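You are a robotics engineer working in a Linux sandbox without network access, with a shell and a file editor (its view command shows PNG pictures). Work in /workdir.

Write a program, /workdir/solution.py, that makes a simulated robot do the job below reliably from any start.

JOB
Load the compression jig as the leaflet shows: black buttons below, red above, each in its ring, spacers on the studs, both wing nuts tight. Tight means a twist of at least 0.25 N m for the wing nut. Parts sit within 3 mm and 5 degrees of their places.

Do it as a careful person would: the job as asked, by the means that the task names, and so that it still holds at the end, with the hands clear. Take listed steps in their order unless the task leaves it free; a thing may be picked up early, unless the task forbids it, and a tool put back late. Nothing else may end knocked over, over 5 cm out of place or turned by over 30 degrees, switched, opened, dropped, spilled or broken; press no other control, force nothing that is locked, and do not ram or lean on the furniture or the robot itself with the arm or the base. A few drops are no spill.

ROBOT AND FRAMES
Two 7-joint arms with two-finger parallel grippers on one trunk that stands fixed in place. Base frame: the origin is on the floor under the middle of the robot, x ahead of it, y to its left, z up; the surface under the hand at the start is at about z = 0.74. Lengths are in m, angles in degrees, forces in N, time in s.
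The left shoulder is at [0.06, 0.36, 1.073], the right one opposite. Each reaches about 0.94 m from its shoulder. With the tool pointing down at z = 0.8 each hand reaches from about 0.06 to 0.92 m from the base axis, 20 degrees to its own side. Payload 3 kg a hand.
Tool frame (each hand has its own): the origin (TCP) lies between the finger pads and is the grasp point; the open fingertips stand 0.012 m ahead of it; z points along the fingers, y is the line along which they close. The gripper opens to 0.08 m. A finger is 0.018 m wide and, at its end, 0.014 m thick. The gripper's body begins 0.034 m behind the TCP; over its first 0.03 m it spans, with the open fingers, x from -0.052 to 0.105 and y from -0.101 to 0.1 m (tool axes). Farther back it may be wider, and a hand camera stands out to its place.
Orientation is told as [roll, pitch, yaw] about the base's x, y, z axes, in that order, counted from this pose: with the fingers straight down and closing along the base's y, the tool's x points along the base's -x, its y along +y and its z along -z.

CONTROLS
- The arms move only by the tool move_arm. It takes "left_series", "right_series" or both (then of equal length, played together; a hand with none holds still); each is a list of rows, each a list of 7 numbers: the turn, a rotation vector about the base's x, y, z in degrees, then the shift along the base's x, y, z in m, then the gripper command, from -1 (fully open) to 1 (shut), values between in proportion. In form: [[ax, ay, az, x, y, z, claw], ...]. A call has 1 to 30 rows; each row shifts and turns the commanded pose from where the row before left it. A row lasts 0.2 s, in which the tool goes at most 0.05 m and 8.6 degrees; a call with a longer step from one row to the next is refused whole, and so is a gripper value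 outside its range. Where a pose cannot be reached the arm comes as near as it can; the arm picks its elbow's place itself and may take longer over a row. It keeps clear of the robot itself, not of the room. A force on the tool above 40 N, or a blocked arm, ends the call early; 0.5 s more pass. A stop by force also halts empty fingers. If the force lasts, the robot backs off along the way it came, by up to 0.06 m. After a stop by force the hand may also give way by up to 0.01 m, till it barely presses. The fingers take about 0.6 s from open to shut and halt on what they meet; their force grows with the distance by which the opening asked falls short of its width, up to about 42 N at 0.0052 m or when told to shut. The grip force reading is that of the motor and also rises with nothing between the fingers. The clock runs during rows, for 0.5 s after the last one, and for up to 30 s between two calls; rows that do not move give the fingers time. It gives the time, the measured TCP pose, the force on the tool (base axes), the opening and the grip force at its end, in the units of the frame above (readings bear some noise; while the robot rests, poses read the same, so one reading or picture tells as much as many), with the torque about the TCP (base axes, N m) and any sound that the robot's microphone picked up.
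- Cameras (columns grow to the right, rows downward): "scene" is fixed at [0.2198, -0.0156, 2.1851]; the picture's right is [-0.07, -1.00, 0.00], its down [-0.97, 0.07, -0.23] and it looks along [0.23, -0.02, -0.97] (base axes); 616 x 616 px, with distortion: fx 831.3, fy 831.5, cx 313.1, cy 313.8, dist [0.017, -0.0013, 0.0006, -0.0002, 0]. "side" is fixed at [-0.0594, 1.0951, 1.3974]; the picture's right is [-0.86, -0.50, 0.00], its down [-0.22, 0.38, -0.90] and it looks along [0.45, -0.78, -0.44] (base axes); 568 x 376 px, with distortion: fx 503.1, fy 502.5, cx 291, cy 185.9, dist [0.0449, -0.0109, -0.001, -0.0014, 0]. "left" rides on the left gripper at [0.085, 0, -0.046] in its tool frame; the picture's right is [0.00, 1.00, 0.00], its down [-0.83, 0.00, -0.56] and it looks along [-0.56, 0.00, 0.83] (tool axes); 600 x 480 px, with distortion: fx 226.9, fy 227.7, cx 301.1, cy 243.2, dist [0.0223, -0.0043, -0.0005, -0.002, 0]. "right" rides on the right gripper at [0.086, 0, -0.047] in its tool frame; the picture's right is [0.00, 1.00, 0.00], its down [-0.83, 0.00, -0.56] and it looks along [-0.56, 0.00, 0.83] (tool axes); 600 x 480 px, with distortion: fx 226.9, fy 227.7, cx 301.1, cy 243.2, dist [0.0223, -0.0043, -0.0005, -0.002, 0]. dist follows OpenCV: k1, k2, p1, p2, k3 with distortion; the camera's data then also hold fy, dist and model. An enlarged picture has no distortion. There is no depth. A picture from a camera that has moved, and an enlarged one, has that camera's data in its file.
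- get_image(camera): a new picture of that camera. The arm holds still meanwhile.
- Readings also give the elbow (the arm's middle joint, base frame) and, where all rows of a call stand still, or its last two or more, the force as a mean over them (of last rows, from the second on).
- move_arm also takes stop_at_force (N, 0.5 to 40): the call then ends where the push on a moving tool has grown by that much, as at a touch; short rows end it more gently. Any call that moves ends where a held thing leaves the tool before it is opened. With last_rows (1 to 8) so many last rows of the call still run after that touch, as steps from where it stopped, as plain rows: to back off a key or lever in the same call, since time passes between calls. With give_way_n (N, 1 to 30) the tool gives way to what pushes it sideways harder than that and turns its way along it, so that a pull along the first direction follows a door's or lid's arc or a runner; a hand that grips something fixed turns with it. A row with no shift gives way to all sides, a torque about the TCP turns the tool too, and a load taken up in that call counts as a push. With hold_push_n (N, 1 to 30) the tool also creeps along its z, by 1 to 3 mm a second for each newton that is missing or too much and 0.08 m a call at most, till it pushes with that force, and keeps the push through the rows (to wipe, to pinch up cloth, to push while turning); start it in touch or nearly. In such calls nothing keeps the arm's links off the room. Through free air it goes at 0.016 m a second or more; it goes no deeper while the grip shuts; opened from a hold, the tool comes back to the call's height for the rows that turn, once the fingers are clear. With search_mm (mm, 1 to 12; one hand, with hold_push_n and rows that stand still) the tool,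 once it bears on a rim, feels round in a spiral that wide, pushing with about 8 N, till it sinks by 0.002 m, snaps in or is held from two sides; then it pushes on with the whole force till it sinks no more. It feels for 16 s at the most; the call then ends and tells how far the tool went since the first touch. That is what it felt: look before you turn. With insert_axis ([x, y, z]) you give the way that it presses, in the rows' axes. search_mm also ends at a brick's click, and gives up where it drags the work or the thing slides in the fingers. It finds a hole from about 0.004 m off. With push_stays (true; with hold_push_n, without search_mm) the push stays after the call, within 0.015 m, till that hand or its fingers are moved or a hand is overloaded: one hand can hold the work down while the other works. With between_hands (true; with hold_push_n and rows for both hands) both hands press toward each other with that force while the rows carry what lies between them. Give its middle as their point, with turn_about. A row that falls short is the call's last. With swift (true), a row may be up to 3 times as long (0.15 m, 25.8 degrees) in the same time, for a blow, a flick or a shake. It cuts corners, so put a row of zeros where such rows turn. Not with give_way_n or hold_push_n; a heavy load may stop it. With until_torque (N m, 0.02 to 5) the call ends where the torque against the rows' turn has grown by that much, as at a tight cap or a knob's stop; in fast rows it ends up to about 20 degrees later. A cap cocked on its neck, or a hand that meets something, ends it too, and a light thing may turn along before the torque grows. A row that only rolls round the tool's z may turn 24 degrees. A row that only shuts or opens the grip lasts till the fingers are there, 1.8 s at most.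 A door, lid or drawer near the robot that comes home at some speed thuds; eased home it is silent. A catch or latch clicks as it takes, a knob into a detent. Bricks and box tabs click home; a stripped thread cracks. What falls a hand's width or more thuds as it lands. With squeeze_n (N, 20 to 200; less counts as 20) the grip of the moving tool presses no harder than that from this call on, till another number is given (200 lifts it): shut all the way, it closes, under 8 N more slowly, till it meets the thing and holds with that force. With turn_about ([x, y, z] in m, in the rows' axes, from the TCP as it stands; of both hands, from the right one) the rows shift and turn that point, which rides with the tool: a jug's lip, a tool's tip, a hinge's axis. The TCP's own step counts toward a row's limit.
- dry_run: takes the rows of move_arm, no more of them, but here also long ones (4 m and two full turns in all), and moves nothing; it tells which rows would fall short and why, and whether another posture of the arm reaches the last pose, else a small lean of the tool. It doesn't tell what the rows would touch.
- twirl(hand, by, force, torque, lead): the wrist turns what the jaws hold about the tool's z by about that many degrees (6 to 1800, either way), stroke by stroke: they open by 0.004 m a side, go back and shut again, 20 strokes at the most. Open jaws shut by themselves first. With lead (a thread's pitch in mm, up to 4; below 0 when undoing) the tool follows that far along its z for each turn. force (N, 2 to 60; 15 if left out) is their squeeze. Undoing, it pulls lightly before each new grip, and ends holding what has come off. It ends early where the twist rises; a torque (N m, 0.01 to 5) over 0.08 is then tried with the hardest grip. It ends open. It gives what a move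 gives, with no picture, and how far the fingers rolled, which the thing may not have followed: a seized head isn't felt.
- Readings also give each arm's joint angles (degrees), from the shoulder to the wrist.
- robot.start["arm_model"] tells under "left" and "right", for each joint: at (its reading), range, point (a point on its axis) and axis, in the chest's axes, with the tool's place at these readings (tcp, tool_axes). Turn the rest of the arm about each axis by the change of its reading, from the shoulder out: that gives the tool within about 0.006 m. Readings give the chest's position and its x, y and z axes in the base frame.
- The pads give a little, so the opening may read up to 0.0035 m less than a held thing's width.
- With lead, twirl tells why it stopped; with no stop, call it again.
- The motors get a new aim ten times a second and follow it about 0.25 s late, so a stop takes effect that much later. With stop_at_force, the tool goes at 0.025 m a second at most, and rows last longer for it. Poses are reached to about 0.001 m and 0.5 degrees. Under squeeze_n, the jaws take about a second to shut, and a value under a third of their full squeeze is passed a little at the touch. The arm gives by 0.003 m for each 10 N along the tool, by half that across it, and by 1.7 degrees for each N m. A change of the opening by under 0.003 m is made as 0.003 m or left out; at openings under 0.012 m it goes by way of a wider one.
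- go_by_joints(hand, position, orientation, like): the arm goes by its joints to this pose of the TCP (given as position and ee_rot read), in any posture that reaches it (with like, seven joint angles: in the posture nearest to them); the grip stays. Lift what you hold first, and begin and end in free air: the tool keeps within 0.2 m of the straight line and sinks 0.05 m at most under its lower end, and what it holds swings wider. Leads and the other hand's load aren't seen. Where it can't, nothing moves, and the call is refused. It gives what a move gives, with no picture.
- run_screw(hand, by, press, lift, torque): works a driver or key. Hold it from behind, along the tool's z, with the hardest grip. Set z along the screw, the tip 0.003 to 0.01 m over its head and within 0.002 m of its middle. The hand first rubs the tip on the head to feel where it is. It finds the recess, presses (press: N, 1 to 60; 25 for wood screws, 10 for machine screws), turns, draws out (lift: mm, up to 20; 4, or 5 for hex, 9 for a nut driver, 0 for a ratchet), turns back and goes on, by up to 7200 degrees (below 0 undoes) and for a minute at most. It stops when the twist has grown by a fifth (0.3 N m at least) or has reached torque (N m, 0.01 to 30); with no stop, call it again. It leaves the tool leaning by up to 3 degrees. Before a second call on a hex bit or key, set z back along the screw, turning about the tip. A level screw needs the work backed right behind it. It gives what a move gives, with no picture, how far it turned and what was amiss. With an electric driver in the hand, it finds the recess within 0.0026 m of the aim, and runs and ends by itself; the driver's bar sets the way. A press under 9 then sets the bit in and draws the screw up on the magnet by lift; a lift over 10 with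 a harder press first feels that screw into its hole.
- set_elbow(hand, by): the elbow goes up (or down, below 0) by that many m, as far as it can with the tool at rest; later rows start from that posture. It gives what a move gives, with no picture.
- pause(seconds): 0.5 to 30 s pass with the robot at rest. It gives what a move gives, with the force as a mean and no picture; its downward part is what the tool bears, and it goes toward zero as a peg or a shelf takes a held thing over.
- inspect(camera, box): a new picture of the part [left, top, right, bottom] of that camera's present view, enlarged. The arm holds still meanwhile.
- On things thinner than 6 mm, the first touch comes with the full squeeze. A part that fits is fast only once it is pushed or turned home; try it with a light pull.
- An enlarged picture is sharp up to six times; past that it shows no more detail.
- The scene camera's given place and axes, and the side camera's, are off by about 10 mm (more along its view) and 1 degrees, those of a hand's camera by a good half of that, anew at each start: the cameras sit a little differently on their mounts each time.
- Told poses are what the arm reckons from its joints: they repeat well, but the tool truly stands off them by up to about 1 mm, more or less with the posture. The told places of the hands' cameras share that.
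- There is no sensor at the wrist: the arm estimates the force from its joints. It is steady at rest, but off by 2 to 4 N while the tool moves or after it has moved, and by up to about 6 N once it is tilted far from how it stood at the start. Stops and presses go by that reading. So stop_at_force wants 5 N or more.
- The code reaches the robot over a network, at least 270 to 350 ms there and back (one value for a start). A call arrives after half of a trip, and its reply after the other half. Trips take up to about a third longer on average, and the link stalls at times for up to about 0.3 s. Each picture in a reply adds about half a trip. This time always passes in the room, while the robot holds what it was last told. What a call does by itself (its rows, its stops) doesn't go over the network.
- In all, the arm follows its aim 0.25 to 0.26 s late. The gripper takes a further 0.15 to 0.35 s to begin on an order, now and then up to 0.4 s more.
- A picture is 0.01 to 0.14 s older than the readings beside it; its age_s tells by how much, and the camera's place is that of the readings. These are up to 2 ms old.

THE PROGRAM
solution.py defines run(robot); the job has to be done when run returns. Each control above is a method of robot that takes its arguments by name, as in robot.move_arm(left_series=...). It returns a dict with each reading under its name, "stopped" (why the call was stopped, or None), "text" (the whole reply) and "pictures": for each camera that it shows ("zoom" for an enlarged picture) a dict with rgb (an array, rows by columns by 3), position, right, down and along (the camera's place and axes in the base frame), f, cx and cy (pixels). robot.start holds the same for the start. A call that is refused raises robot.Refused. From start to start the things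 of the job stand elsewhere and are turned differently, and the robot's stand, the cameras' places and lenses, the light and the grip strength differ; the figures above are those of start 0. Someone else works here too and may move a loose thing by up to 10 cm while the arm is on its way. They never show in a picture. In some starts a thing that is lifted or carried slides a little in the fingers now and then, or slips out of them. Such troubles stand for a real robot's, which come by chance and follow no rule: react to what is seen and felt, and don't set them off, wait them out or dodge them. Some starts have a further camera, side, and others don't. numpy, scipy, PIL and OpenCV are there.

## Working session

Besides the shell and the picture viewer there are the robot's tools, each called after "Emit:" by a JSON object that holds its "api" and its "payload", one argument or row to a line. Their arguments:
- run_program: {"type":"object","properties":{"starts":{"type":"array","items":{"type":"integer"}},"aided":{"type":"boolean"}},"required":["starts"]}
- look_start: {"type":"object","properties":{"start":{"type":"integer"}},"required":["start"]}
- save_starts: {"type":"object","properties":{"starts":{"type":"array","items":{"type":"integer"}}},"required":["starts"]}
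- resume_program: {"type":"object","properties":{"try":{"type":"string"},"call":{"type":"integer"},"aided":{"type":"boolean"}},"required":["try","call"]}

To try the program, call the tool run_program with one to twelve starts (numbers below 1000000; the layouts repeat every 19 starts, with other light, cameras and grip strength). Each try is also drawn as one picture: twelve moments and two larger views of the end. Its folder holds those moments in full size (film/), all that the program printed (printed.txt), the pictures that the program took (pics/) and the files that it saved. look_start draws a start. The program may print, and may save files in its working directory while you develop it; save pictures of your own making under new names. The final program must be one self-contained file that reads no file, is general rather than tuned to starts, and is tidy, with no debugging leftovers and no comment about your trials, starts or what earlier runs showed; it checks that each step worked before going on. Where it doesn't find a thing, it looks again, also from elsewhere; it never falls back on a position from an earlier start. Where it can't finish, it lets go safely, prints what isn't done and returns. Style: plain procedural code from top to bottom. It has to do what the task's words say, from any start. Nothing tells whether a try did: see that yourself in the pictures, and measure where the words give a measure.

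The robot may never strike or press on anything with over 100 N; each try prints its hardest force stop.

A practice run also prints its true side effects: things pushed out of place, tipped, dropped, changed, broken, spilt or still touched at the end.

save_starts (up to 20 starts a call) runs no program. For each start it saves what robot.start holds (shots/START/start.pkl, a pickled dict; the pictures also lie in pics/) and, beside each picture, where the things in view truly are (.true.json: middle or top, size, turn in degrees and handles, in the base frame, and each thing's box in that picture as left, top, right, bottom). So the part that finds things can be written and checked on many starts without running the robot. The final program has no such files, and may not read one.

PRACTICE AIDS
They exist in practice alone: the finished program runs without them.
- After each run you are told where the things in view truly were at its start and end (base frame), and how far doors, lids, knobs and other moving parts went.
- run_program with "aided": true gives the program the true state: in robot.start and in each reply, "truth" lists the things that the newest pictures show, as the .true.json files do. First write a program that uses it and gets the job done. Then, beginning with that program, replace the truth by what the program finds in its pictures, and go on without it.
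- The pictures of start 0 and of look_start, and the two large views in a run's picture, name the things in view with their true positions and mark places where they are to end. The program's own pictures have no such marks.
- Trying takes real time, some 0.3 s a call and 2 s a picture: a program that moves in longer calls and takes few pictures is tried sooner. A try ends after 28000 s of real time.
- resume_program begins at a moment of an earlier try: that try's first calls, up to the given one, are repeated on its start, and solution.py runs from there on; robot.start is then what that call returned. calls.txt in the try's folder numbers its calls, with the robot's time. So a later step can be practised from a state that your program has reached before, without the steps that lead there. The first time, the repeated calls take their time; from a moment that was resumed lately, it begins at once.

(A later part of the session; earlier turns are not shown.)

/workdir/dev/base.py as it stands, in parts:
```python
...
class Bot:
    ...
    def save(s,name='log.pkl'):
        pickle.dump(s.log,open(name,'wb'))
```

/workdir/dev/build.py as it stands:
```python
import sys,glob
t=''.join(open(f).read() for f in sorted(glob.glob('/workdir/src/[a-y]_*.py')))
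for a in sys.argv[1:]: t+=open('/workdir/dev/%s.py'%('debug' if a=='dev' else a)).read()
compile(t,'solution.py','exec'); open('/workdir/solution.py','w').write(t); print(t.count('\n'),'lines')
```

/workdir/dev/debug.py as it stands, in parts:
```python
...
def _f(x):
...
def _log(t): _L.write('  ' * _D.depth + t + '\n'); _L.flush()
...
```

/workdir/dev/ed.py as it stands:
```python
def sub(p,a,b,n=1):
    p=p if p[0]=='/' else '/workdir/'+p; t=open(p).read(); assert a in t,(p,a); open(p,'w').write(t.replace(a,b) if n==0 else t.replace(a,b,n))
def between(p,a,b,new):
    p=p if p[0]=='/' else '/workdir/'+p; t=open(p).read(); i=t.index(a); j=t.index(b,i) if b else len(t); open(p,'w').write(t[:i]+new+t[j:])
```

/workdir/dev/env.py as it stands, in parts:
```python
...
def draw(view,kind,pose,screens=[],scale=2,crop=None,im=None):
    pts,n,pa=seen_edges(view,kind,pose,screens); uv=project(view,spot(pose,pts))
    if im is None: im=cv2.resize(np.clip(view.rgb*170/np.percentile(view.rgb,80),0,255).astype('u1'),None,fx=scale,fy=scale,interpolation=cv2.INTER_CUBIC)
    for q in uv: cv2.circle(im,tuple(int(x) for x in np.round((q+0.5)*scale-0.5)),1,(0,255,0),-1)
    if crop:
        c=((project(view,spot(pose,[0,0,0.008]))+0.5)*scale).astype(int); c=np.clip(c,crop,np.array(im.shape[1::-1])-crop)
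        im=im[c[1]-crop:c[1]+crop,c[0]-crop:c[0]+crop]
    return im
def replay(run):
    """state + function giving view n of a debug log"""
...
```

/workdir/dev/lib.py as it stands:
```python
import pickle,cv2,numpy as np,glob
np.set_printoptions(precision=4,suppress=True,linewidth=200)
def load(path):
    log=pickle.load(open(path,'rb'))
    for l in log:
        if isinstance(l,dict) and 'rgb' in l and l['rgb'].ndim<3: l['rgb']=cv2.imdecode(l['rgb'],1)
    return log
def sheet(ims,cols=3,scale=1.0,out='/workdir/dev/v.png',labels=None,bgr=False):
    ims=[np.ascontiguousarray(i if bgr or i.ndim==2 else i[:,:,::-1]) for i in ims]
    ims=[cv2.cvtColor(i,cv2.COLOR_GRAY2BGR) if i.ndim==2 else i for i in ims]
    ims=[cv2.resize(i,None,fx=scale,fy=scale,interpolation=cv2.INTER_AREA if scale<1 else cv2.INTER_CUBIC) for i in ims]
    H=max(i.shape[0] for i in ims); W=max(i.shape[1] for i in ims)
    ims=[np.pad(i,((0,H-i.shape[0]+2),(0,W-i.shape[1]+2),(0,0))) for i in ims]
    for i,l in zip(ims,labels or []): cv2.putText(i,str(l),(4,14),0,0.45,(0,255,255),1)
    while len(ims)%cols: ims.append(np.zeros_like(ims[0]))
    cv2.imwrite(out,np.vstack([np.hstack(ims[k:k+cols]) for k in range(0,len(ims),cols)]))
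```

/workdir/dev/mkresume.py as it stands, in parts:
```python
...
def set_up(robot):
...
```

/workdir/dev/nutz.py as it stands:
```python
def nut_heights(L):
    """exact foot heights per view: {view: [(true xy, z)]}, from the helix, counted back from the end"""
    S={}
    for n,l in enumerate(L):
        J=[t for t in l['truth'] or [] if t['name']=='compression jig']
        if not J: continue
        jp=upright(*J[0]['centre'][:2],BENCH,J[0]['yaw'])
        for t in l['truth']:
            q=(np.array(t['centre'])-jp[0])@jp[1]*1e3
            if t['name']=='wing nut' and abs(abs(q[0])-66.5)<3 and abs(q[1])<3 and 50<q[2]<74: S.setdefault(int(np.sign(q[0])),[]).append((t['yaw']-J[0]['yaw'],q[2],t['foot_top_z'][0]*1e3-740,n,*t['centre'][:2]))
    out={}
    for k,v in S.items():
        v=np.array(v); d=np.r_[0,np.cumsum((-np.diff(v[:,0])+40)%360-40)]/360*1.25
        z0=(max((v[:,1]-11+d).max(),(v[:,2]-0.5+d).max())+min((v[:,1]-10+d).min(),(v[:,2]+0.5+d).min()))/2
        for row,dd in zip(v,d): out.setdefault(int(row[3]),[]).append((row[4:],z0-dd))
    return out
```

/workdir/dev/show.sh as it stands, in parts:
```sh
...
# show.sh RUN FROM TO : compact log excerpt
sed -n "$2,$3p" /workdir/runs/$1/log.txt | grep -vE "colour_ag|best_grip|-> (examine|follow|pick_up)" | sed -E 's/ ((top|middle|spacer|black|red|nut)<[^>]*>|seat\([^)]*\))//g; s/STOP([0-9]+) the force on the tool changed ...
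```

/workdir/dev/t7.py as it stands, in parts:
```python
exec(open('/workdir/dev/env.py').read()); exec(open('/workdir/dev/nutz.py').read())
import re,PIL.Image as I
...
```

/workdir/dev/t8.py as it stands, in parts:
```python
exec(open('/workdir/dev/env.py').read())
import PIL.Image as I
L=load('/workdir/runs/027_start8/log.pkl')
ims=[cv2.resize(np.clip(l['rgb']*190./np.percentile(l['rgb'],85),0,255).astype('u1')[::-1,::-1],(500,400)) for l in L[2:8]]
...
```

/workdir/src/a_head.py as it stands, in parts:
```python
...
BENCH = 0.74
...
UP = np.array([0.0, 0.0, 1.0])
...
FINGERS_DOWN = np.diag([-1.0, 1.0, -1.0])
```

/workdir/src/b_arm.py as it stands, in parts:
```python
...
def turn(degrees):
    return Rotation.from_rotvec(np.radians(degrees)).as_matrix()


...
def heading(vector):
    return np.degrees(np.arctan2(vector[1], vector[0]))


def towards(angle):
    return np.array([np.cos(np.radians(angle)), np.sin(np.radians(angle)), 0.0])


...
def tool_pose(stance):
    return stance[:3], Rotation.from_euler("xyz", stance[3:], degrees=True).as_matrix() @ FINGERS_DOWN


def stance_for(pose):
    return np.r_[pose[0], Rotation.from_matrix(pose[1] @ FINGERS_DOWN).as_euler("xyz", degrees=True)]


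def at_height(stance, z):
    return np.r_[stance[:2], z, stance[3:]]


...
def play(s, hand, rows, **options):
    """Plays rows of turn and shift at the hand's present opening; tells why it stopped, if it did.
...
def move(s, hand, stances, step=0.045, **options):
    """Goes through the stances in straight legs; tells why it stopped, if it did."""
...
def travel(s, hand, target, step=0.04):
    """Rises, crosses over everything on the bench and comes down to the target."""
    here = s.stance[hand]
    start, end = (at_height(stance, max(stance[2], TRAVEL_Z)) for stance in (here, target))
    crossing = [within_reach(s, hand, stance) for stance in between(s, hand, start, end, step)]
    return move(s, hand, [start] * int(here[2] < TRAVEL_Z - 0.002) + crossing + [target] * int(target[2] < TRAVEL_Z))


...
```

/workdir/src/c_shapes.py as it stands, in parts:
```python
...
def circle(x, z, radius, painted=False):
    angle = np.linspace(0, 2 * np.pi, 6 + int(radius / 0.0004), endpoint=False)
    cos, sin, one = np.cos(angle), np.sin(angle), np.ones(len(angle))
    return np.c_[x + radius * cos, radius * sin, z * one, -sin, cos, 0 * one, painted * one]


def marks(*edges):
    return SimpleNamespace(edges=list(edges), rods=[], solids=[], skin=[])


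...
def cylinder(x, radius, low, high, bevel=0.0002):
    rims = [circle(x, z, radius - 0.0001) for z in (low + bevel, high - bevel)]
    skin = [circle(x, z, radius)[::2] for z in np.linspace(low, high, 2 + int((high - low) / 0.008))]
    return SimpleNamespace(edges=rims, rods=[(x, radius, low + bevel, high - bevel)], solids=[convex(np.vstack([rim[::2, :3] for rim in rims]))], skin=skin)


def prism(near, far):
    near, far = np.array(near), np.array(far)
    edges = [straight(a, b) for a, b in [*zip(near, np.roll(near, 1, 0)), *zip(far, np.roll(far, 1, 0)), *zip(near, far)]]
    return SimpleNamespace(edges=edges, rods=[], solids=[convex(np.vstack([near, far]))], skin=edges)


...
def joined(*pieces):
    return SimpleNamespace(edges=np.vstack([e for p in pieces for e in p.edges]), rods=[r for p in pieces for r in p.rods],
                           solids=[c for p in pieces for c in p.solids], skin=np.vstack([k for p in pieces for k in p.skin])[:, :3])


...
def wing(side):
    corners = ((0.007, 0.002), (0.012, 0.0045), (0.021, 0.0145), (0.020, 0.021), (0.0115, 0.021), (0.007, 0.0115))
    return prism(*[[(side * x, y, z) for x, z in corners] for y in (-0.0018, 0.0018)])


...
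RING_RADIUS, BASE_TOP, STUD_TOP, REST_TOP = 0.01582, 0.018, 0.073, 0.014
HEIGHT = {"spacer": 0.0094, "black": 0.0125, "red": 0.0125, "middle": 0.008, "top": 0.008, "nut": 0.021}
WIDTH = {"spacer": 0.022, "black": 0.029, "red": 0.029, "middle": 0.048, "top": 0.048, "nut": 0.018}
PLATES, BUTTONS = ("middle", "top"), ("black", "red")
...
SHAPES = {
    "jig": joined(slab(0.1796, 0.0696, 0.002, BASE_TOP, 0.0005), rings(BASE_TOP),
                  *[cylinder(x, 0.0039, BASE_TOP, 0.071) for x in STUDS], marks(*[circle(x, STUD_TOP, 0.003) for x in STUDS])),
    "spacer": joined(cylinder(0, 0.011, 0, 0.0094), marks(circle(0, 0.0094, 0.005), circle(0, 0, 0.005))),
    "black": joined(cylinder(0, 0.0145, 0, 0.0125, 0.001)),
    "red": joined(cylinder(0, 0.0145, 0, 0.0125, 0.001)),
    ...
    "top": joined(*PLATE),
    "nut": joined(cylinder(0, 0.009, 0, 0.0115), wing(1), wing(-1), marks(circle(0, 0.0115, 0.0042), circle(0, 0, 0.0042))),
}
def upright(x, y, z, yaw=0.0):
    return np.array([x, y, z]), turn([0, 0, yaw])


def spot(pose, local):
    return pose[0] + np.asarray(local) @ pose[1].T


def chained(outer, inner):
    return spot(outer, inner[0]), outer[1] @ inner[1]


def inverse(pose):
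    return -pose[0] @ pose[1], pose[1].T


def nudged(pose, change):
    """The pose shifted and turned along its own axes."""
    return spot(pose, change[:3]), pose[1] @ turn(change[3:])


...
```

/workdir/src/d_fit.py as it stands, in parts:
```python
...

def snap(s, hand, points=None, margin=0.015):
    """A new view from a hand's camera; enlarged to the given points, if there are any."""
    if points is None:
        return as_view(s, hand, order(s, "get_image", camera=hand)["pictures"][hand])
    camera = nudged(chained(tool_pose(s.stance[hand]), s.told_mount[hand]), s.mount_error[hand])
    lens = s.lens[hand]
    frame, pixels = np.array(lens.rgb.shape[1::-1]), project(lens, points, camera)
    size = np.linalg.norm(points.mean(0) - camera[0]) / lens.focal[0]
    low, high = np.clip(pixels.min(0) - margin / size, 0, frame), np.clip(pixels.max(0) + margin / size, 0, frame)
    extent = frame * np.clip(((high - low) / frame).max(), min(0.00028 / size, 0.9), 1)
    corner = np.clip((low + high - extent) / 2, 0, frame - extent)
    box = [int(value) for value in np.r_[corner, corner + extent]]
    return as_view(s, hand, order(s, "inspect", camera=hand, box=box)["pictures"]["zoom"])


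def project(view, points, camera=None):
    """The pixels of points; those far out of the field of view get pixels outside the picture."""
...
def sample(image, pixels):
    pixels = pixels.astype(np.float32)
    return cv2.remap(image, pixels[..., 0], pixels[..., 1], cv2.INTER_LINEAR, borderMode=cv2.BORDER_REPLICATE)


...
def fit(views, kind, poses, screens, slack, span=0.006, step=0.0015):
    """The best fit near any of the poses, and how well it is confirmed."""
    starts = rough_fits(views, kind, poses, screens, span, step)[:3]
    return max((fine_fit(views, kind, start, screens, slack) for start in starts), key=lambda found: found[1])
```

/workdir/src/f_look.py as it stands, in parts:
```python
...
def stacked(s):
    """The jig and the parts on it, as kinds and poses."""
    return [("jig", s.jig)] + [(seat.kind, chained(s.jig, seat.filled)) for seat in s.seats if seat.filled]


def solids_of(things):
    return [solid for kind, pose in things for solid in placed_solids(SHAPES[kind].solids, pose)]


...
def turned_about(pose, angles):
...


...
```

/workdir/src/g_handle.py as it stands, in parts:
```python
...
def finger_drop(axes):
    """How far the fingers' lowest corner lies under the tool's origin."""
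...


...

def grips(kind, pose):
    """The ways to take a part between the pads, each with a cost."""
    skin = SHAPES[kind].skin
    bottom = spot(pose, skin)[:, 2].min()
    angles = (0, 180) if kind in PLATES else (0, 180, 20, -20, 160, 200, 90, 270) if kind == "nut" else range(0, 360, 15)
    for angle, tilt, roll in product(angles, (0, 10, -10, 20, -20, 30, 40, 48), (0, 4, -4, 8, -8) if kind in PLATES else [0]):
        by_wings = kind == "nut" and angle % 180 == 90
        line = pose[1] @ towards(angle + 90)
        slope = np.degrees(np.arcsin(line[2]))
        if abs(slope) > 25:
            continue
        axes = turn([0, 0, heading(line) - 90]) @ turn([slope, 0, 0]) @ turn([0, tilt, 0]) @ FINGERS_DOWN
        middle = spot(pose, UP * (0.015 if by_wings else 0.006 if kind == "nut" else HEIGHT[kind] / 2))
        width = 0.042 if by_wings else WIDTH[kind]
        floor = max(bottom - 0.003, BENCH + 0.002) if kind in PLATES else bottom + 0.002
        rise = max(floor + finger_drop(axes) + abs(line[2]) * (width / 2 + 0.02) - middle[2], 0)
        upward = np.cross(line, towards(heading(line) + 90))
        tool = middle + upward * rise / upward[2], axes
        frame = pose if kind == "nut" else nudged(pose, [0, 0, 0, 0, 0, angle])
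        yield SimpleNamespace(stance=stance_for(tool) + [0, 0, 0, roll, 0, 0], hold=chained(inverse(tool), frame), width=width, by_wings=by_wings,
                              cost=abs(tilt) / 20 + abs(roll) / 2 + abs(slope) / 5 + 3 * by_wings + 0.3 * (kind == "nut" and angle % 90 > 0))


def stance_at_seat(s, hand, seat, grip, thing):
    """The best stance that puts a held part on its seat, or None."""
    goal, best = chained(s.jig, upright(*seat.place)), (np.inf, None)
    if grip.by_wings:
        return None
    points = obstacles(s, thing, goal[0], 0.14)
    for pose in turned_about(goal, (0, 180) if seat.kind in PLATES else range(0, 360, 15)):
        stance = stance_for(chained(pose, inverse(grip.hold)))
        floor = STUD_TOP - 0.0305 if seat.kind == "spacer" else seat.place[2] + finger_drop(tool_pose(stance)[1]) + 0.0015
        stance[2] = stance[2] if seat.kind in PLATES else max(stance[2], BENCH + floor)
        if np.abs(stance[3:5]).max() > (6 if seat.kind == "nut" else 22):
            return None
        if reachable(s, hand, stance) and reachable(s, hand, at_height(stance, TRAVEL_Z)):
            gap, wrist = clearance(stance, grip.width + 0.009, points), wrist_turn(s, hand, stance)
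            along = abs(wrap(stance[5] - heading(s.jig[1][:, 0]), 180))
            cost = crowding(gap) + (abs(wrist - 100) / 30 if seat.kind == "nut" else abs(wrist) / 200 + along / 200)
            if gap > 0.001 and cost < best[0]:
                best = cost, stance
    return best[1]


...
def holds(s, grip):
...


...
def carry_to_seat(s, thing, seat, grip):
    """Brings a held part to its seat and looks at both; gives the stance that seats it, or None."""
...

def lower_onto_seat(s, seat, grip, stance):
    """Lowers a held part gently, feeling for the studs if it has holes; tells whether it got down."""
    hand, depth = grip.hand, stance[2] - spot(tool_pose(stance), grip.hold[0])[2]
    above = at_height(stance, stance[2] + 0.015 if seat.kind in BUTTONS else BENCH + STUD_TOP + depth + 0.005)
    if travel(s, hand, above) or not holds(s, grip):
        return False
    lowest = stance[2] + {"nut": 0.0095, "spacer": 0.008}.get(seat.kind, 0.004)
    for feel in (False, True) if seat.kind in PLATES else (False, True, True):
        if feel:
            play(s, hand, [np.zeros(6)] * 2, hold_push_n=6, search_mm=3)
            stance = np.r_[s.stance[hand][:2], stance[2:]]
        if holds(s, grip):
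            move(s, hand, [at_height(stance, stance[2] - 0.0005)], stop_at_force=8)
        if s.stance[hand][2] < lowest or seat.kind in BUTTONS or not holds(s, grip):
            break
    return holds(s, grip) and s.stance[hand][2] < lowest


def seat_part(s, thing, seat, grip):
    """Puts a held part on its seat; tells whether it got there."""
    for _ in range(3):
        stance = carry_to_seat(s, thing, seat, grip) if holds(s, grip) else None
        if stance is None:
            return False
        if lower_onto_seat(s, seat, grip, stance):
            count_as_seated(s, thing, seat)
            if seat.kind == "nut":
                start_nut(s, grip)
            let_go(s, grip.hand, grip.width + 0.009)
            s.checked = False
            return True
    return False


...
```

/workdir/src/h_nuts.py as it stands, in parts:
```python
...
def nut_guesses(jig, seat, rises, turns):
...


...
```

View /workdir/dev/v.png

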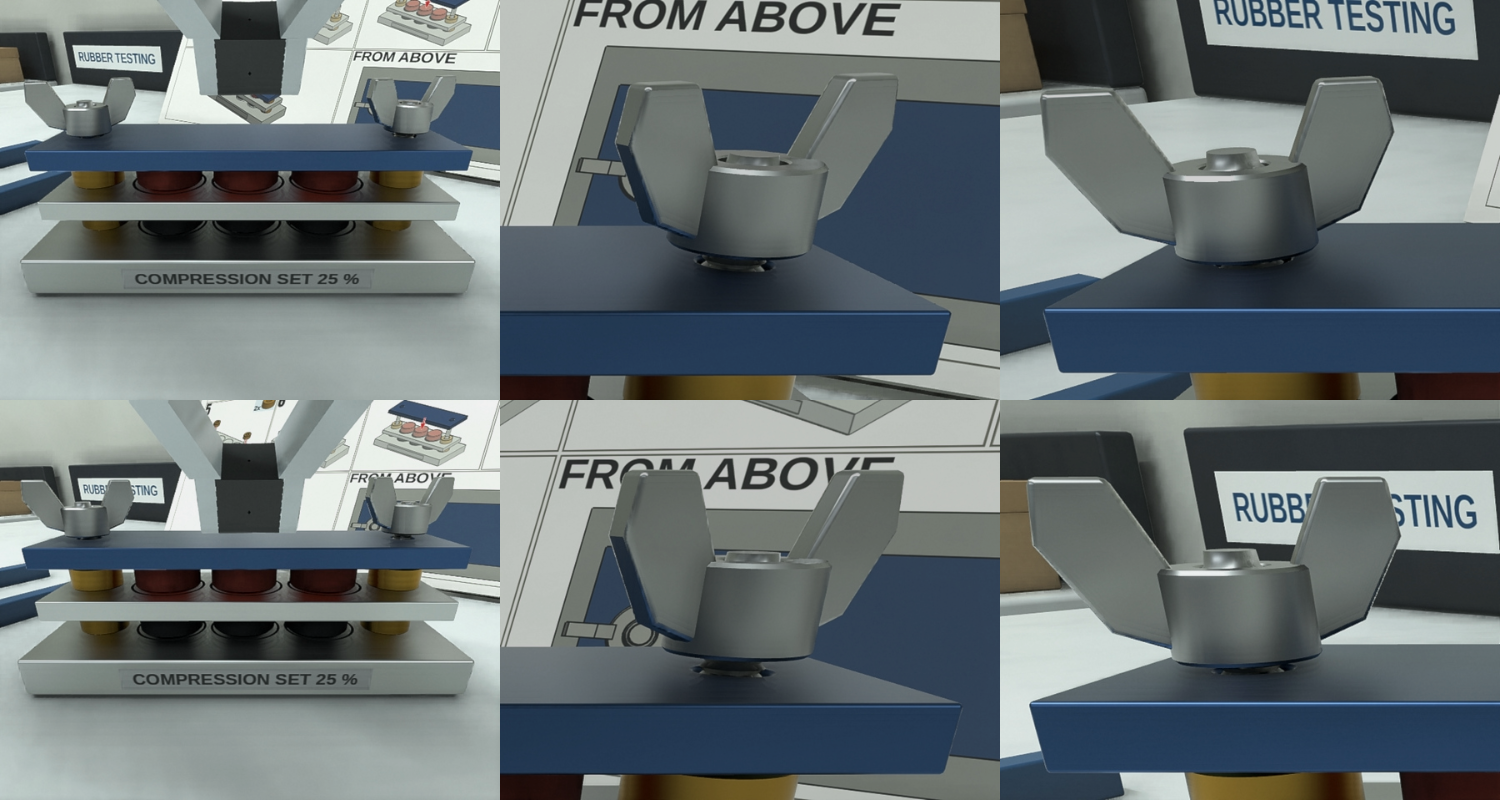

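```bash
cd /workdir && cat > dev/nutfit.py <<'E'
exec(open('/workdir/dev/env.py').read()); exec(open('/workdir/dev/nutz.py').read())
import PIL.Image as I
s,L,view=replay('027_start8')
H=nut_heights(load('/workdir/runs/026_start8/log.pkl'))[96]; print(H)
def nutshape(p):
    c=np.array(p[:12]).reshape(6,2)/1e3; t=p[12]/1e3; r0,r1,h,b=np.array(p[13:17])/1e3
    W=[prism(*[[(side*x,y,z) for x,z in c] for y in (-t,t)]) for side in (1,-1)]
    hub=cylinder(0,(r0+r1)/2,0,h); hub.edges=[circle(0,b,r0),circle(0,h-b,r1)]
    return joined(hub,*W,marks(circle(0,h,0.0042),circle(0,0,0.0042)))
p=[7,2,12,4.5,21,14.5,20,21,11.5,21,7,11.5,1.8,9,8.8,11.5,0.2]
items=[]
for n in range(2,20,3):
    v=view(n); jig,q=fit([v],'jig',turned_about(s.jig,(0,-3,3)),solids_of(stacked(s)[1:]),[0.003,0.003,0.001,0.3,0.3,2])
    top,q2=fit([v],'top',[chained(jig,upright(0,0,0.0506))],[],[0.001,0.001,0.0005,0.2,0.2,1],0,0.001)
    print(n,'jig',np.round(jig[0]*1e3,1),round(q,2),'top',np.round(chained(inverse(jig),top)[0]*1e3,2),np.round(Rotation.from_matrix(jig[1].T@top[1]).as_rotvec(degrees=True),2),round(q2,2))
    for k,seat in enumerate(s.seats[-2:]):
        z=view(n+1+k); pose,q=fit([z],'nut',nut_guesses(jig,seat,np.arange(-0.002,0.003,0.0005),range(-20,21,5)),[],[0.0007,0.0007,0.003,0.4,0.4,6],0.001,0.0005)
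        items.append([z,pose,jig,top]); print('   ',np.round(chained(inverse(jig),pose)[0]*1e3,2),round(q,2),np.round(chained(inverse(top),pose)[0][2]*1e3-8,2))
pickle.dump([(pose,jig,top) for z,pose,jig,top in items],open('/tmp/nf.pkl','wb'))
ims=[draw(z,'nut',pose,scale=1)[::-1,::-1][:478,:598] for z,pose,_,_ in items[2:4]+items[6:8]]
I.fromarray(np.vstack([np.hstack(ims[:2]),np.hstack(ims[2:])])).save('dev/v.png')
E
python3 dev/nutfit.py
```

```text
[(array([0.716, 0.009]), np.float64(61.68055555555561)), (array([0.646, 0.123]), np.float64(60.22048611111109))]
2 jig [681.   65.6 739.6] 0.79 top [-0.23 -0.47 50.83] [0.16 0.05 0.15] 0.87
    [-67.02  -0.94  60.86] 0.68 1.97
    [67.02  0.81 60.02] 0.71 1.25
5 jig [681.2  65.6 739.3] 0.74 top [-0.18 -0.15 50.96] [0.09 0.07 0.25] 0.87
    [-66.98  -0.92  61.04] 0.65 2.0
    [67.01  0.78 60.15] 0.72 1.27
8 jig [682.2  66.1 740.3] 0.82 top [-0.47 -0.29 50.72] [0.02 0.   0.23] 0.82
    [-67.48   0.46  60.87] 0.74 2.16
    [66.96 -0.25 59.65] 0.65 0.93
11 jig [682.   65.9 740.2] 0.79 top [-0.26 -0.39 50.81] [ 0.03 -0.02  0.21] 0.83
    [-66.96  -0.93  60.64] 0.69 1.85
    [66.66 -0.71 59.59] 0.65 0.75
14 jig [683.   66.8 739.7] 0.77 top [-0.08 -0.35 50.85] [0.14 0.03 0.03] 0.87
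    [-67.13  -0.78  60.37] 0.75 1.48
    [67.29  0.2  60.03] 0.76 1.22
17 jig [683.1  66.8 739.5] 0.77 top [-0.17 -0.11 50.91] [0.07 0.04 0.06] 0.89
    [-67.45  -0.63  60.96] 0.69 2.0
    [67.24  0.17 60.05] 0.72 1.2
```

View /workdir/dev/v.png

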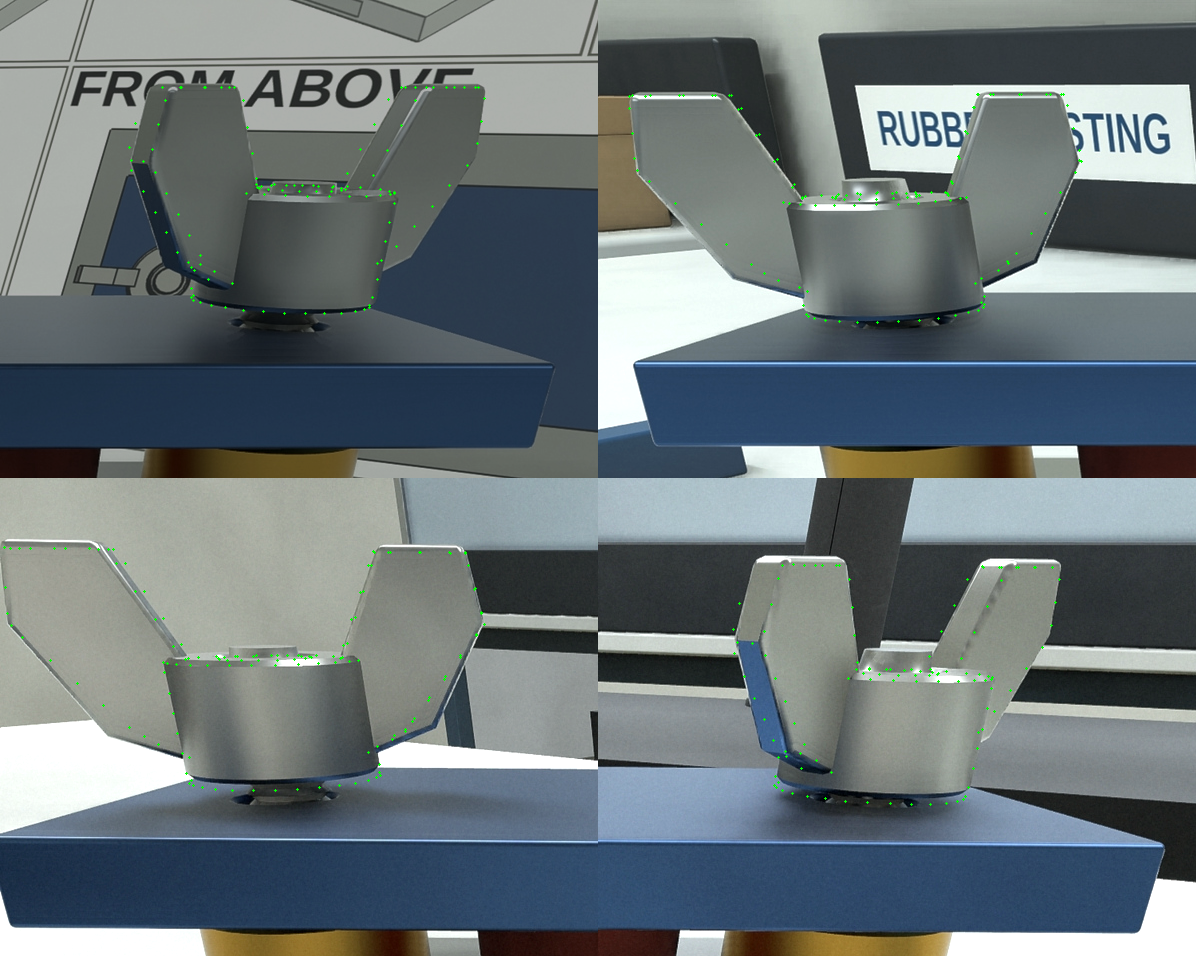

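```bash
cd /workdir && cat > dev/nutfit2.py <<'E'
exec(open('/workdir/dev/env.py').read())
import PIL.Image as I
s,L,view=replay('027_start8'); F=pickle.load(open('/tmp/nf.pkl','rb'))
Z=[view(n+1+k) for n in range(2,20,3) for k in (0,1)]
def nutshape(p):
    p=np.array(p)/1e3; c=p[:12].reshape(6,2); t,r,h,b=p[12:]
    W=[prism(*[[(side*x,y,z) for x,z in c] for y in (-t,t)]) for side in (1,-1)]
    return joined(cylinder(0,r,0,h,b),*W,marks(circle(0,h,0.0042),circle(0,0,0.0042)))
p=np.array([8,2.5,15,5,21,14.5,19.7,21,12.3,21,7.8,11.5,1.8,9,11.2,0.4])
SHAPES['nut']=nutshape(p)
poses=[]
for k,(z,(pose,jig,top)) in enumerate(zip(Z,F)):
    rel=chained(inverse(jig),pose); zt=chained(inverse(jig),top)[0][2]+0.008-0.05865
    poses.append(chained(jig,upright((-.0665,.0665)[k%2],0,(.06168,.06022)[k%2]+zt,heading(rel[1][:,0]))))
ims=[]
for k in (3,6,10,11,2,7):
    z=Z[k]; q,sc=fit([z],'nut',turned_about(poses[k],range(-10,11,2)),[],[0.0005,0.0005,0.00001,0.1,0.1,6],0.001,0.00025)
    e=(z.camera[0]-q[0])@q[1]
    X,Y=np.meshgrid(np.arange(-24,24,0.08),np.arange(24,-4,-0.08)); pts=spot(q,np.dstack([X,X*0+1.8*np.sign(e[1]),Y])/1e3)
    im=np.clip(sample(z.rgb,project(z,pts))*190/np.percentile(z.rgb,85),0,255).astype('u1')
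    for sg in (1,-1):
        for x,y in p[:12].reshape(6,2): cv2.circle(im,(int((sg*x+24)/.08),int((24-y)/.08)),2,(255,0,0),-1)
    for x in range(-20,21,5):
        for y in range(0,21,5): cv2.circle(im,(int((x+24)/.08),int((24-y)/.08)),1,(255,255,0),-1)
    ims.append(im); print(k,round(sc,2),round(abs(e[1])/np.hypot(*e[:2]),2))
I.fromarray(np.vstack([np.hstack(ims[:2]),np.hstack(ims[2:4])])).save('dev/v.png')
E
python3 dev/nutfit2.py
```

```text
3 0.72 1.0
6 0.5 0.99
10 0.62 0.72
11 0.78 1.0
2 0.58 0.74
7 0.68 0.6
```

View /workdir/dev/v.png

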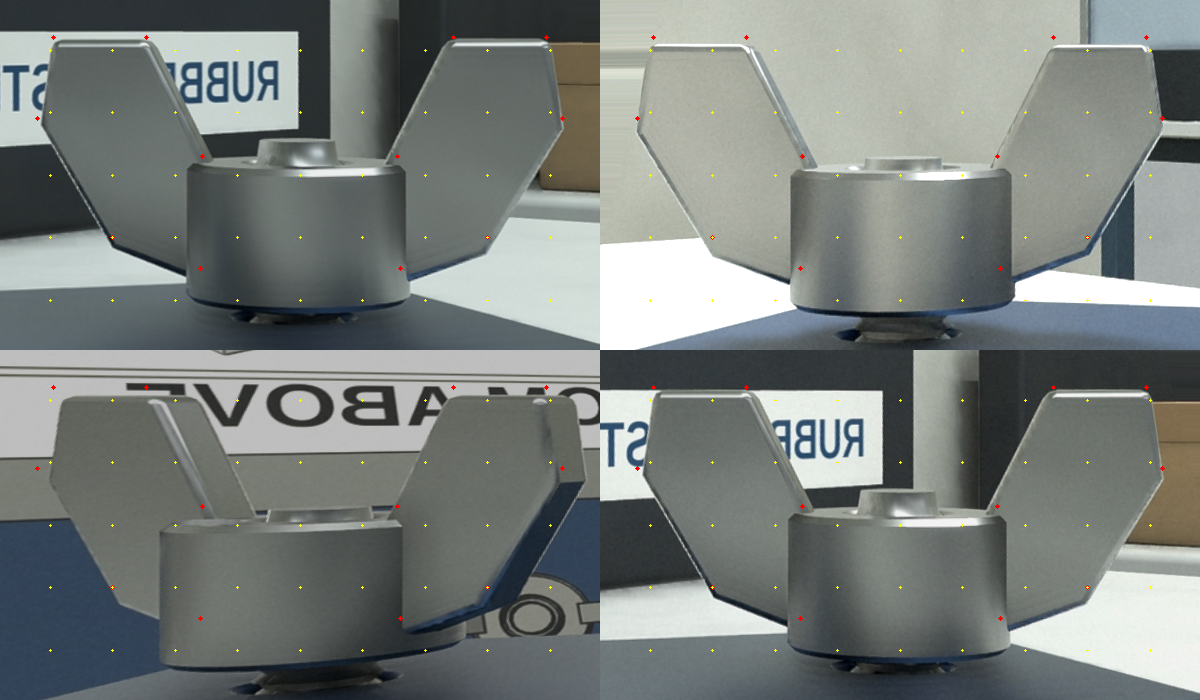

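```bash
cd /workdir && python3 - <<'E'
exec(open('dev/ed.py').read())
sub('src/c_shapes.py',"((0.007, 0.002), (0.012, 0.0045), (0.021, 0.0145), (0.020, 0.021), (0.0115, 0.021), (0.007, 0.0115))","((0.008, 0.0016), (0.015, 0.0041), (0.0209, 0.014), (0.0197, 0.021), (0.0121, 0.021), (0.0074, 0.011))")
sub('src/c_shapes.py',"joined(cylinder(0, 0.009, 0, 0.0115), wing(1), wing(-1), marks(circle(0, 0.0115, 0.0042), circle(0, 0, 0.0042)))","joined(cylinder(0, 0.009, 0, 0.011, 0.0003), wing(1), wing(-1), marks(circle(0, 0.011, 0.0042), circle(0, 0, 0.0042)))")
E
cat > dev/nutfit.py <<'E'
exec(open('/workdir/dev/env.py').read())
import PIL.Image as I
s,L,view=replay('027_start8')
for n in range(2,20,3):
    v=view(n); jig,q=fit([v],'jig',turned_about(s.jig,(0,-3,3)),solids_of(stacked(s)[1:]),[0.003,0.003,0.001,0.3,0.3,2])
    top,q2=fit([v],'top',[chained(jig,upright(0,0,0.0506))],[],[0.001,0.001,0.0005,0.2,0.2,1],0,0.001)
    out=[]
    for zoom in (0,1):
      for k,seat in enumerate(s.seats[-2:]):
        z=view(n+1+k) if zoom else v; pose,q=fit([z],'nut',nut_guesses(jig,seat,np.arange(-0.002,0.003,0.0005),range(-20,21,5)),[],[0.0007,0.0007,0.003,0.4,0.4,6],0.001,0.0005)
        out.append('%.2f/%.2f q%.2f'%(chained(inverse(jig),pose)[0][2]*1e3,chained(inverse(top),pose)[0][2]*1e3-8,q))
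    print(n,out)
E
python3 dev/nutfit.py
```

```text
2 ['61.20/2.28 q0.87', '60.60/1.79 q0.86', '61.19/2.27 q0.87', '60.31/1.50 q0.77']
5 ['61.13/2.14 q0.88', '60.10/1.32 q0.77', '61.28/2.29 q0.89', '60.06/1.29 q0.85']
8 ['61.02/2.31 q0.82', '60.45/1.74 q0.86', '61.17/2.46 q0.81', '60.23/1.51 q0.81']
11 ['60.98/2.18 q0.86', '60.37/1.52 q0.86', '61.14/2.34 q0.89', '59.96/1.11 q0.81']
14 ['60.96/2.07 q0.89', '60.55/1.73 q0.86', '60.96/2.06 q0.89', '60.57/1.74 q0.74']
17 ['61.01/2.15 q0.88', '60.19/1.37 q0.81', '61.12/2.25 q0.85', '60.04/1.21 q0.86']
```

```bash
cd /workdir && for f in runs/02[456]_start*/log.txt; do python3 - $f <<'E'
import sys,re
L=open(sys.argv[1]).read().split('\n'); kind=None
for i,l in enumerate(L):
    m=re.search(r'lower_onto_seat  seat\((\w+)',l)
    if m: kind=m.group(1); n=0
    if l.strip().startswith('search'):
        j=i-1
        while 'move' not in L[j]: j-=1
        a=re.search(r'at \[(\S+) (\S+) ([\d.]+)',L[j]); b=re.search(r'at \[(\S+) (\S+) ([\d.]+)',l)
        print(sys.argv[1][5:-8],kind,'z',a.group(3),'->',b.group(3),'dxy %.1f %.1f'%(float(b.group(1))-float(a.group(1)),float(b.group(2))-float(a.group(2))),l.strip()[8:60])
E
done; grep -c "lower_onto_seat  seat" runs/02[456]_start*/log.txt | awk -F: '{s+=$2} END {print s}'
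```

```text
026_start0 spacer z 826.1 -> 779.3 dxy -0.9 0.0  STOP2 the force on the tool passed its limit at 40 
026_start0 nut z 824.6 -> 819.9 dxy -0.5 -0.7  STOP2 it sank and bears again, or is held from two 
026_start2 spacer z 825.5 -> 778.9 dxy -1.8 0.1  STOP2 it sank and bears again, or is held from two 
026_start2 nut z 827.4 -> 821.0 dxy 2.4 0.2  STOP2 it sank and bears again, or is held from two 
026_start5 nut z 825.9 -> 819.7 dxy -0.9 -0.1  STOP2 it sank and bears again, or is held from two 
026_start7 middle z 804.4 -> 780.5 dxy -1.6 0.0  STOP2 it sank and bears again, or is held from two 
026_start8 spacer z 825.7 -> 778.9 dxy -0.7 0.7  STOP2 it sank and bears again, or is held from two 
026_start8 spacer z 825.1 -> 792.1 dxy -0.5 -0.3  STOP2 it sank and bears again, or is held from two 
79
```

```bash
cd /workdir && cp -r src src_bak_ctx6 && python3 - <<'E'
exec(open('dev/ed.py').read())
# finer zoom on request
sub('src/d_fit.py','def snap(s, hand, points=None, margin=0.015):','def snap(s, hand, points=None, margin=0.015, finest=0.00028):')
sub('src/d_fit.py','''"""A new view from a hand's camera; enlarged to the given points, if there are any."""''','''"""A new view from a hand's camera; enlarged to the given points, if there are any, but no pixel under finest."""''')
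sub('src/d_fit.py','min(0.00028 / size, 0.9)','min(finest / size, 0.9)')
# off-centre grips
between('src/g_handle.py','def grips(kind, pose):','def stance_at_seat','''def grips(kind, pose):
    """The ways to take a part between the pads, each with a cost. Off-centre grips serve in tight places."""
    bottom = spot(pose, SHAPES[kind].skin)[:, 2].min()
    angles = (0, 180) if kind in PLATES else (0, 180, 20, -20, 160, 200, 90, 270) if kind == "nut" else range(0, 360, 15)
    rolls, shifts = ((0, 4, -4, 8, -8), (0, 0.015, -0.015)) if kind in PLATES else ([0], (0, 0.0045, -0.0045))
    for angle, tilt, roll, shift in product(angles, (0, 10, -10, 20, -20, 30, 40, 48), rolls, shifts):
        by_wings = kind == "nut" and angle % 180 == 90
        line = pose[1] @ towards(angle + 90)
        slope = np.degrees(np.arcsin(line[2]))
        if abs(slope) > 25:
            continue
        axes = turn([0, 0, heading(line) - 90]) @ turn([slope, 0, 0]) @ turn([0, tilt, 0]) @ FINGERS_DOWN
        middle = spot(pose, UP * (0.015 if by_wings else 0.006 if kind == "nut" else HEIGHT[kind] / 2))
        width = 0.042 if by_wings else WIDTH[kind]
        floor = max(bottom - 0.003, BENCH + 0.002) if kind in PLATES else bottom + 0.002
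        rise = max(floor + finger_drop(axes) + abs(line[2]) * (width / 2 + 0.02) - middle[2], 0)
        aside = towards(heading(line) + 90)
        upward = np.cross(line, aside)
        tool = middle + upward * rise / upward[2] + shift * aside, axes
        frame = pose if kind == "nut" else nudged(pose, [0, 0, 0, 0, 0, angle])
        cost = abs(tilt) / 20 + abs(roll) / 2 + abs(slope) / 5 + 3 * by_wings + 2 * (shift != 0) + 0.3 * (kind == "nut" and angle % 90 > 0)
        yield SimpleNamespace(stance=stance_for(tool) + [0, 0, 0, roll, 0, 0], hold=chained(inverse(tool), frame),
                              width=width, by_wings=by_wings, cost=cost)


''')
between('src/g_handle.py','def lower_onto_seat','def seat_part','''def feel_for_stud(s, hand, kind, radius):
    """Lets a hole that bears on a stud's shoulder find the stud. The robot's search pushes on till it is
    stopped, which with a spacer would be by the palm, so a spacer is only rubbed round once."""
    if kind == "spacer":
        low = at_height(s.stance[hand], s.stance[hand][2] - 0.0015)
        move(s, hand, [low + np.r_[radius * towards(angle), 0, 0, 0] for angle in range(0, 361, 45)] + [low])
    else:
        play(s, hand, [np.zeros(6)] * 2, hold_push_n=6, search_mm=3)


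def lower_onto_seat(s, seat, grip, stance):
    """Lowers a held part gently, feeling for the studs if it has holes; tells whether it got down."""
    hand, depth = grip.hand, stance[2] - spot(tool_pose(stance), grip.hold[0])[2]
    above = at_height(stance, stance[2] + 0.015 if seat.kind in BUTTONS else BENCH + STUD_TOP + depth + 0.005)
    if travel(s, hand, above) or not holds(s, grip):
        return False
    lowest = stance[2] + {"nut": 0.0095, "spacer": 0.008}.get(seat.kind, 0.004)
    for radius in (0, 0.0013, 0.0023):
        if radius:
            feel_for_stud(s, hand, seat.kind, radius)
            stance = np.r_[s.stance[hand][:2], stance[2:]]
        if holds(s, grip):
            move(s, hand, [at_height(stance, stance[2] - 0.0005)], stop_at_force=8)
        if s.stance[hand][2] < lowest or seat.kind in BUTTONS or not holds(s, grip):
            break
    return holds(s, grip) and s.stance[hand][2] < lowest


''')
E
cat > dev/exp3.py <<'E'


def run(robot):
    s = set_up(robot)
    hand = "right"; s.opening[hand] = 0.0
    seat = [x for x in s.seats if not x.filled][0]
    thing = SimpleNamespace(kind="spacer", pose=upright(0.69, 0.097, BENCH), tries=0)
    for k, (r, a) in enumerate(product((0.001, 0.0017, 0.0025), (0, 90, 180, 270))):
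        grip = SimpleNamespace(hand=hand, stance=s.stance[hand], hold=(np.array([0, 0, 0.0145]), turn([180, 0, 0]) @ turn([0, 0, 180])), width=0.022, by_wings=False)
        stance = carry_to_seat(s, thing, seat, grip)
        stance[:3] += r * towards(a)
        ok = lower_onto_seat(s, seat, grip, stance)
        _log("TELL r %s a %s %s jig %s hold %s" % (r, a, ok, _f(s.jig), _f(grip.hold)))
E
python3 dev/mkresume.py 026_start0 63 && python3 dev/build.py resume exp3 dev
```

```text
view [26] call 63
1473 lines
```

Emit:
{"api": "resume_program", "payload": {
  "try": "026_start0",
  "call": 63,
  "aided": true
}}

```text
start 0: the program ran to its end; ended at 280 s after 80 calls; force stops 0; side effects: cs spacer11 is still touched; picture: runs/028_start0/film.png
truly, at the start (base frame, m): compression jig middle [0.568, 0.0, 0.776], turned -90.0 degrees; spacer ring middle [0.652, 0.491, 0.745], turned -90.0 degrees; spacer ring middle [0.471, 0.454, 0.745], turned 112.0 degrees; rubber button middle [0.476, -0.139, 0.746], turned 69.0 degrees; rubber button middle [0.443, 0.035, 0.746], turned 162.0 degrees; rubber button middle [0.564, -0.408, 0.746], turned -111.0 degrees; middle plate middle [0.554, 0.252, 0.758], turned -108.0 degrees; spacer ring middle [0.436, 0.317, 0.745], turned -177.0 degrees; spacer ring middle [0.698, 0.102, 0.745], turned -150.0 degrees; rubber button middle [0.705, 0.053, 0.746], turned 174.0 degrees; rubber button middle [0.624, -0.404, 0.746], turned 157.0 degrees; rubber button middle [0.653, -0.019, 0.746], turned 79.0 degrees; top plate middle [0.63, 0.228, 0.758], turned -108.0 degrees; wing nut middle [0.481, -0.205, 0.75], turned -50.0 degrees; wing nut middle [0.655, -0.102, 0.75], turned 50.0 degrees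; plate rest middle [0.592, 0.24, 0.747], turned -108.0 degrees
truly, at the end (base frame, m): compression jig middle [0.569, -0.001, 0.776], turned -89.0 degrees; spacer ring middle [0.652, 0.491, 0.745], turned -90.0 degrees; spacer ring middle [0.471, 0.454, 0.745], turned 112.0 degrees; rubber button middle [0.476, -0.139, 0.746], turned 69.0 degrees; rubber button middle [0.443, 0.035, 0.746], turned 162.0 degrees; rubber button middle [0.564, -0.408, 0.746], turned -111.0 degrees; middle plate middle [0.554, 0.252, 0.758], turned -108.0 degrees; spacer ring middle [0.436, 0.317, 0.745], turned -177.0 degrees; spacer ring middle [0.57, -0.068, 0.772], turned -132.0 degrees; rubber button middle [0.705, 0.053, 0.746], turned 174.0 degrees; rubber button middle [0.624, -0.404, 0.746], turned 157.0 degrees; rubber button middle [0.653, -0.019, 0.746], turned 79.0 degrees; top plate middle [0.63, 0.228, 0.758], turned -108.0 degrees; wing nut middle [0.481, -0.205, 0.75], turned -50.0 degrees; wing nut middle [0.655, -0.102, 0.75], turned 50.0 degrees; plate rest middle [0.592, 0.24, 0.747], turned -108.0 degrees
```

```bash
cd /workdir && grep -E "TELL|stop_at_force|ODD" runs/028_start0/log.txt | sed -E 's/STOP([0-9]+) the force on the tool changed by as much as w/STOP/; s/.*stop_at_force=8-> //; s/off.*at/at/' | cut -c1-130
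```

```text
STOP at [570.1 -66.3 826.4|0.1 -0.2 75.4] w20.7 F[-1.2, 0.3, -0.1] M-0.04
None at [569.1 -66.6 782.2|0.1 -0.1 75.4] w20.7 F[-4.3, 0.0, 0.3] M0.24
TELL r 0.001 a 0 True jig <568.8 0.3 740.0|0.0 0.0 90.3> hold <-0.0 0.0 14.8|180.0 -0.0 -180.0>
STOP at [569.0 -65.2 825.8|0.2 0.2 89.9] w20.5 F[-1.2, -0.3, -1.0] M0.25
None at [568.9 -65.8 781.6|-0.2 -0.1 90.2] w20.5 F[-1.9, -2.7, 2.0] M0.21
TELL r 0.001 a 90 True jig <568.8 0.0 740.0|0.0 0.0 90.2> hold <-0.0 0.2 15.1|180.0 -0.0 180.0>
None at [568.2 -65.9 782.0|-0.2 -0.1 90.0] w20.5 F[-0.7, -0.3, 1.4] M0.14
TELL r 0.001 a 180 True jig <568.9 0.4 740.0|0.0 0.0 90.2> hold <-0.0 0.3 14.5|180.0 -0.0 180.0>
None at [569.3 -66.4 782.0|0.0 0.2 90.0] w20.5 F[0.2, 0.6, 0.9] M0.04
TELL r 0.001 a 270 True jig <568.9 0.5 740.0|0.0 0.0 90.2> hold <-0.0 0.3 14.6|180.0 0.0 -180.0>
STOP at [570.6 -65.5 826.9|0.3 0.1 90.6] w20.5 F[-1.0, -1.6, 2.4] M0.11
STOP at [570.2 -66.0 826.4|0.3 0.1 90.6] w20.5 F[-3.7, -1.0, 3.7] M0.03
None at [570.8 -66.4 780.9|0.0 0.1 90.2] w20.5 F[-1.7, -1.0, 0.6] M0.27
TELL r 0.0017 a 0 True jig <568.7 0.5 740.0|0.0 0.0 90.3> hold <-0.0 0.1 14.8|180.0 -0.0 180.0>
STOP at [571.0 -65.1 826.1|0.0 0.1 90.7] w20.5 F[0.0, -0.3, 0.9] M0.25
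None at [570.6 -66.3 781.7|0.1 -0.2 90.6] w20.5 F[-1.8, -4.6, 2.2] M0.17
TELL r 0.0017 a 90 True jig <569.5 0.4 740.0|0.0 0.0 90.8> hold <-0.0 0.1 13.7|180.0 0.0 -180.0>
None at [569.5 -66.3 782.3|-0.1 0.1 76.1] w20.5 F[3.5, 0.2, 1.2] M0.19
TELL r 0.0017 a 180 True jig <569.6 -0.0 740.0|0.0 0.0 90.8> hold <0.0 -0.1 14.7|-180.0 -0.0 -180.0>
None at [569.6 -67.1 782.4|-0.1 -0.3 75.5] w20.5 F[-1.0, 3.3, 1.1] M0.16
TELL r 0.0017 a 270 True jig <569.4 0.1 740.0|0.0 0.0 90.6> hold <-0.0 -0.2 14.6|-180.0 -0.0 180.0>
STOP at [572.7 -66.3 827.7|0.0 -0.2 90.5] w20.5 F[0.4, 1.2, 0.4] M0.08
STOP at [572.8 -66.3 827.6|0.0 -0.2 90.5] w20.5 F[-1.3, -0.1, 2.4] M0.04
None at [571.9 -66.7 781.0|0.0 -0.2 90.5] w20.5 F[-1.3, -0.8, 2.9] M0.18
TELL r 0.0025 a 0 True jig <569.1 0.1 740.0|0.0 0.0 90.6> hold <-0.0 0.1 14.6|180.0 0.0 -180.0>
STOP at [572.2 -64.8 826.1|0.0 0.1 76.3] w20.5 F[-0.1, 0.7, 1.8] M0.0
None at [571.4 -66.4 781.4|0.1 0.2 76.2] w20.5 F[-0.1, -4.9, 0.3] M0.11
TELL r 0.0025 a 90 True jig <570.3 -0.2 740.0|0.0 0.0 91.3> hold <-0.0 -0.2 15.2|-180.0 -0.0 180.0>
None at [570.9 -66.8 782.7|-0.3 -0.2 76.6] w20.5 F[3.0, 1.0, 1.8] M0.18
TELL r 0.0025 a 180 True jig <570.4 -0.1 740.0|0.0 0.0 91.4> hold <0.0 -0.3 14.1|-180.0 -0.0 -180.0>
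STOP at [571.2 -69.7 827.8|0.1 -0.1 91.1] w20.5 F[-0.1, -0.7, 1.8] M0.14
None at [570.2 -67.5 781.7|0.0 -0.3 91.2] w20.5 F[1.1, 5.2, 1.6] M0.29
TELL r 0.0025 a 270 True jig <569.8 -0.5 740.0|0.0 0.0 90.9> hold <-0.0 0.4 14.4|180.0 -0.0 180.0>
```

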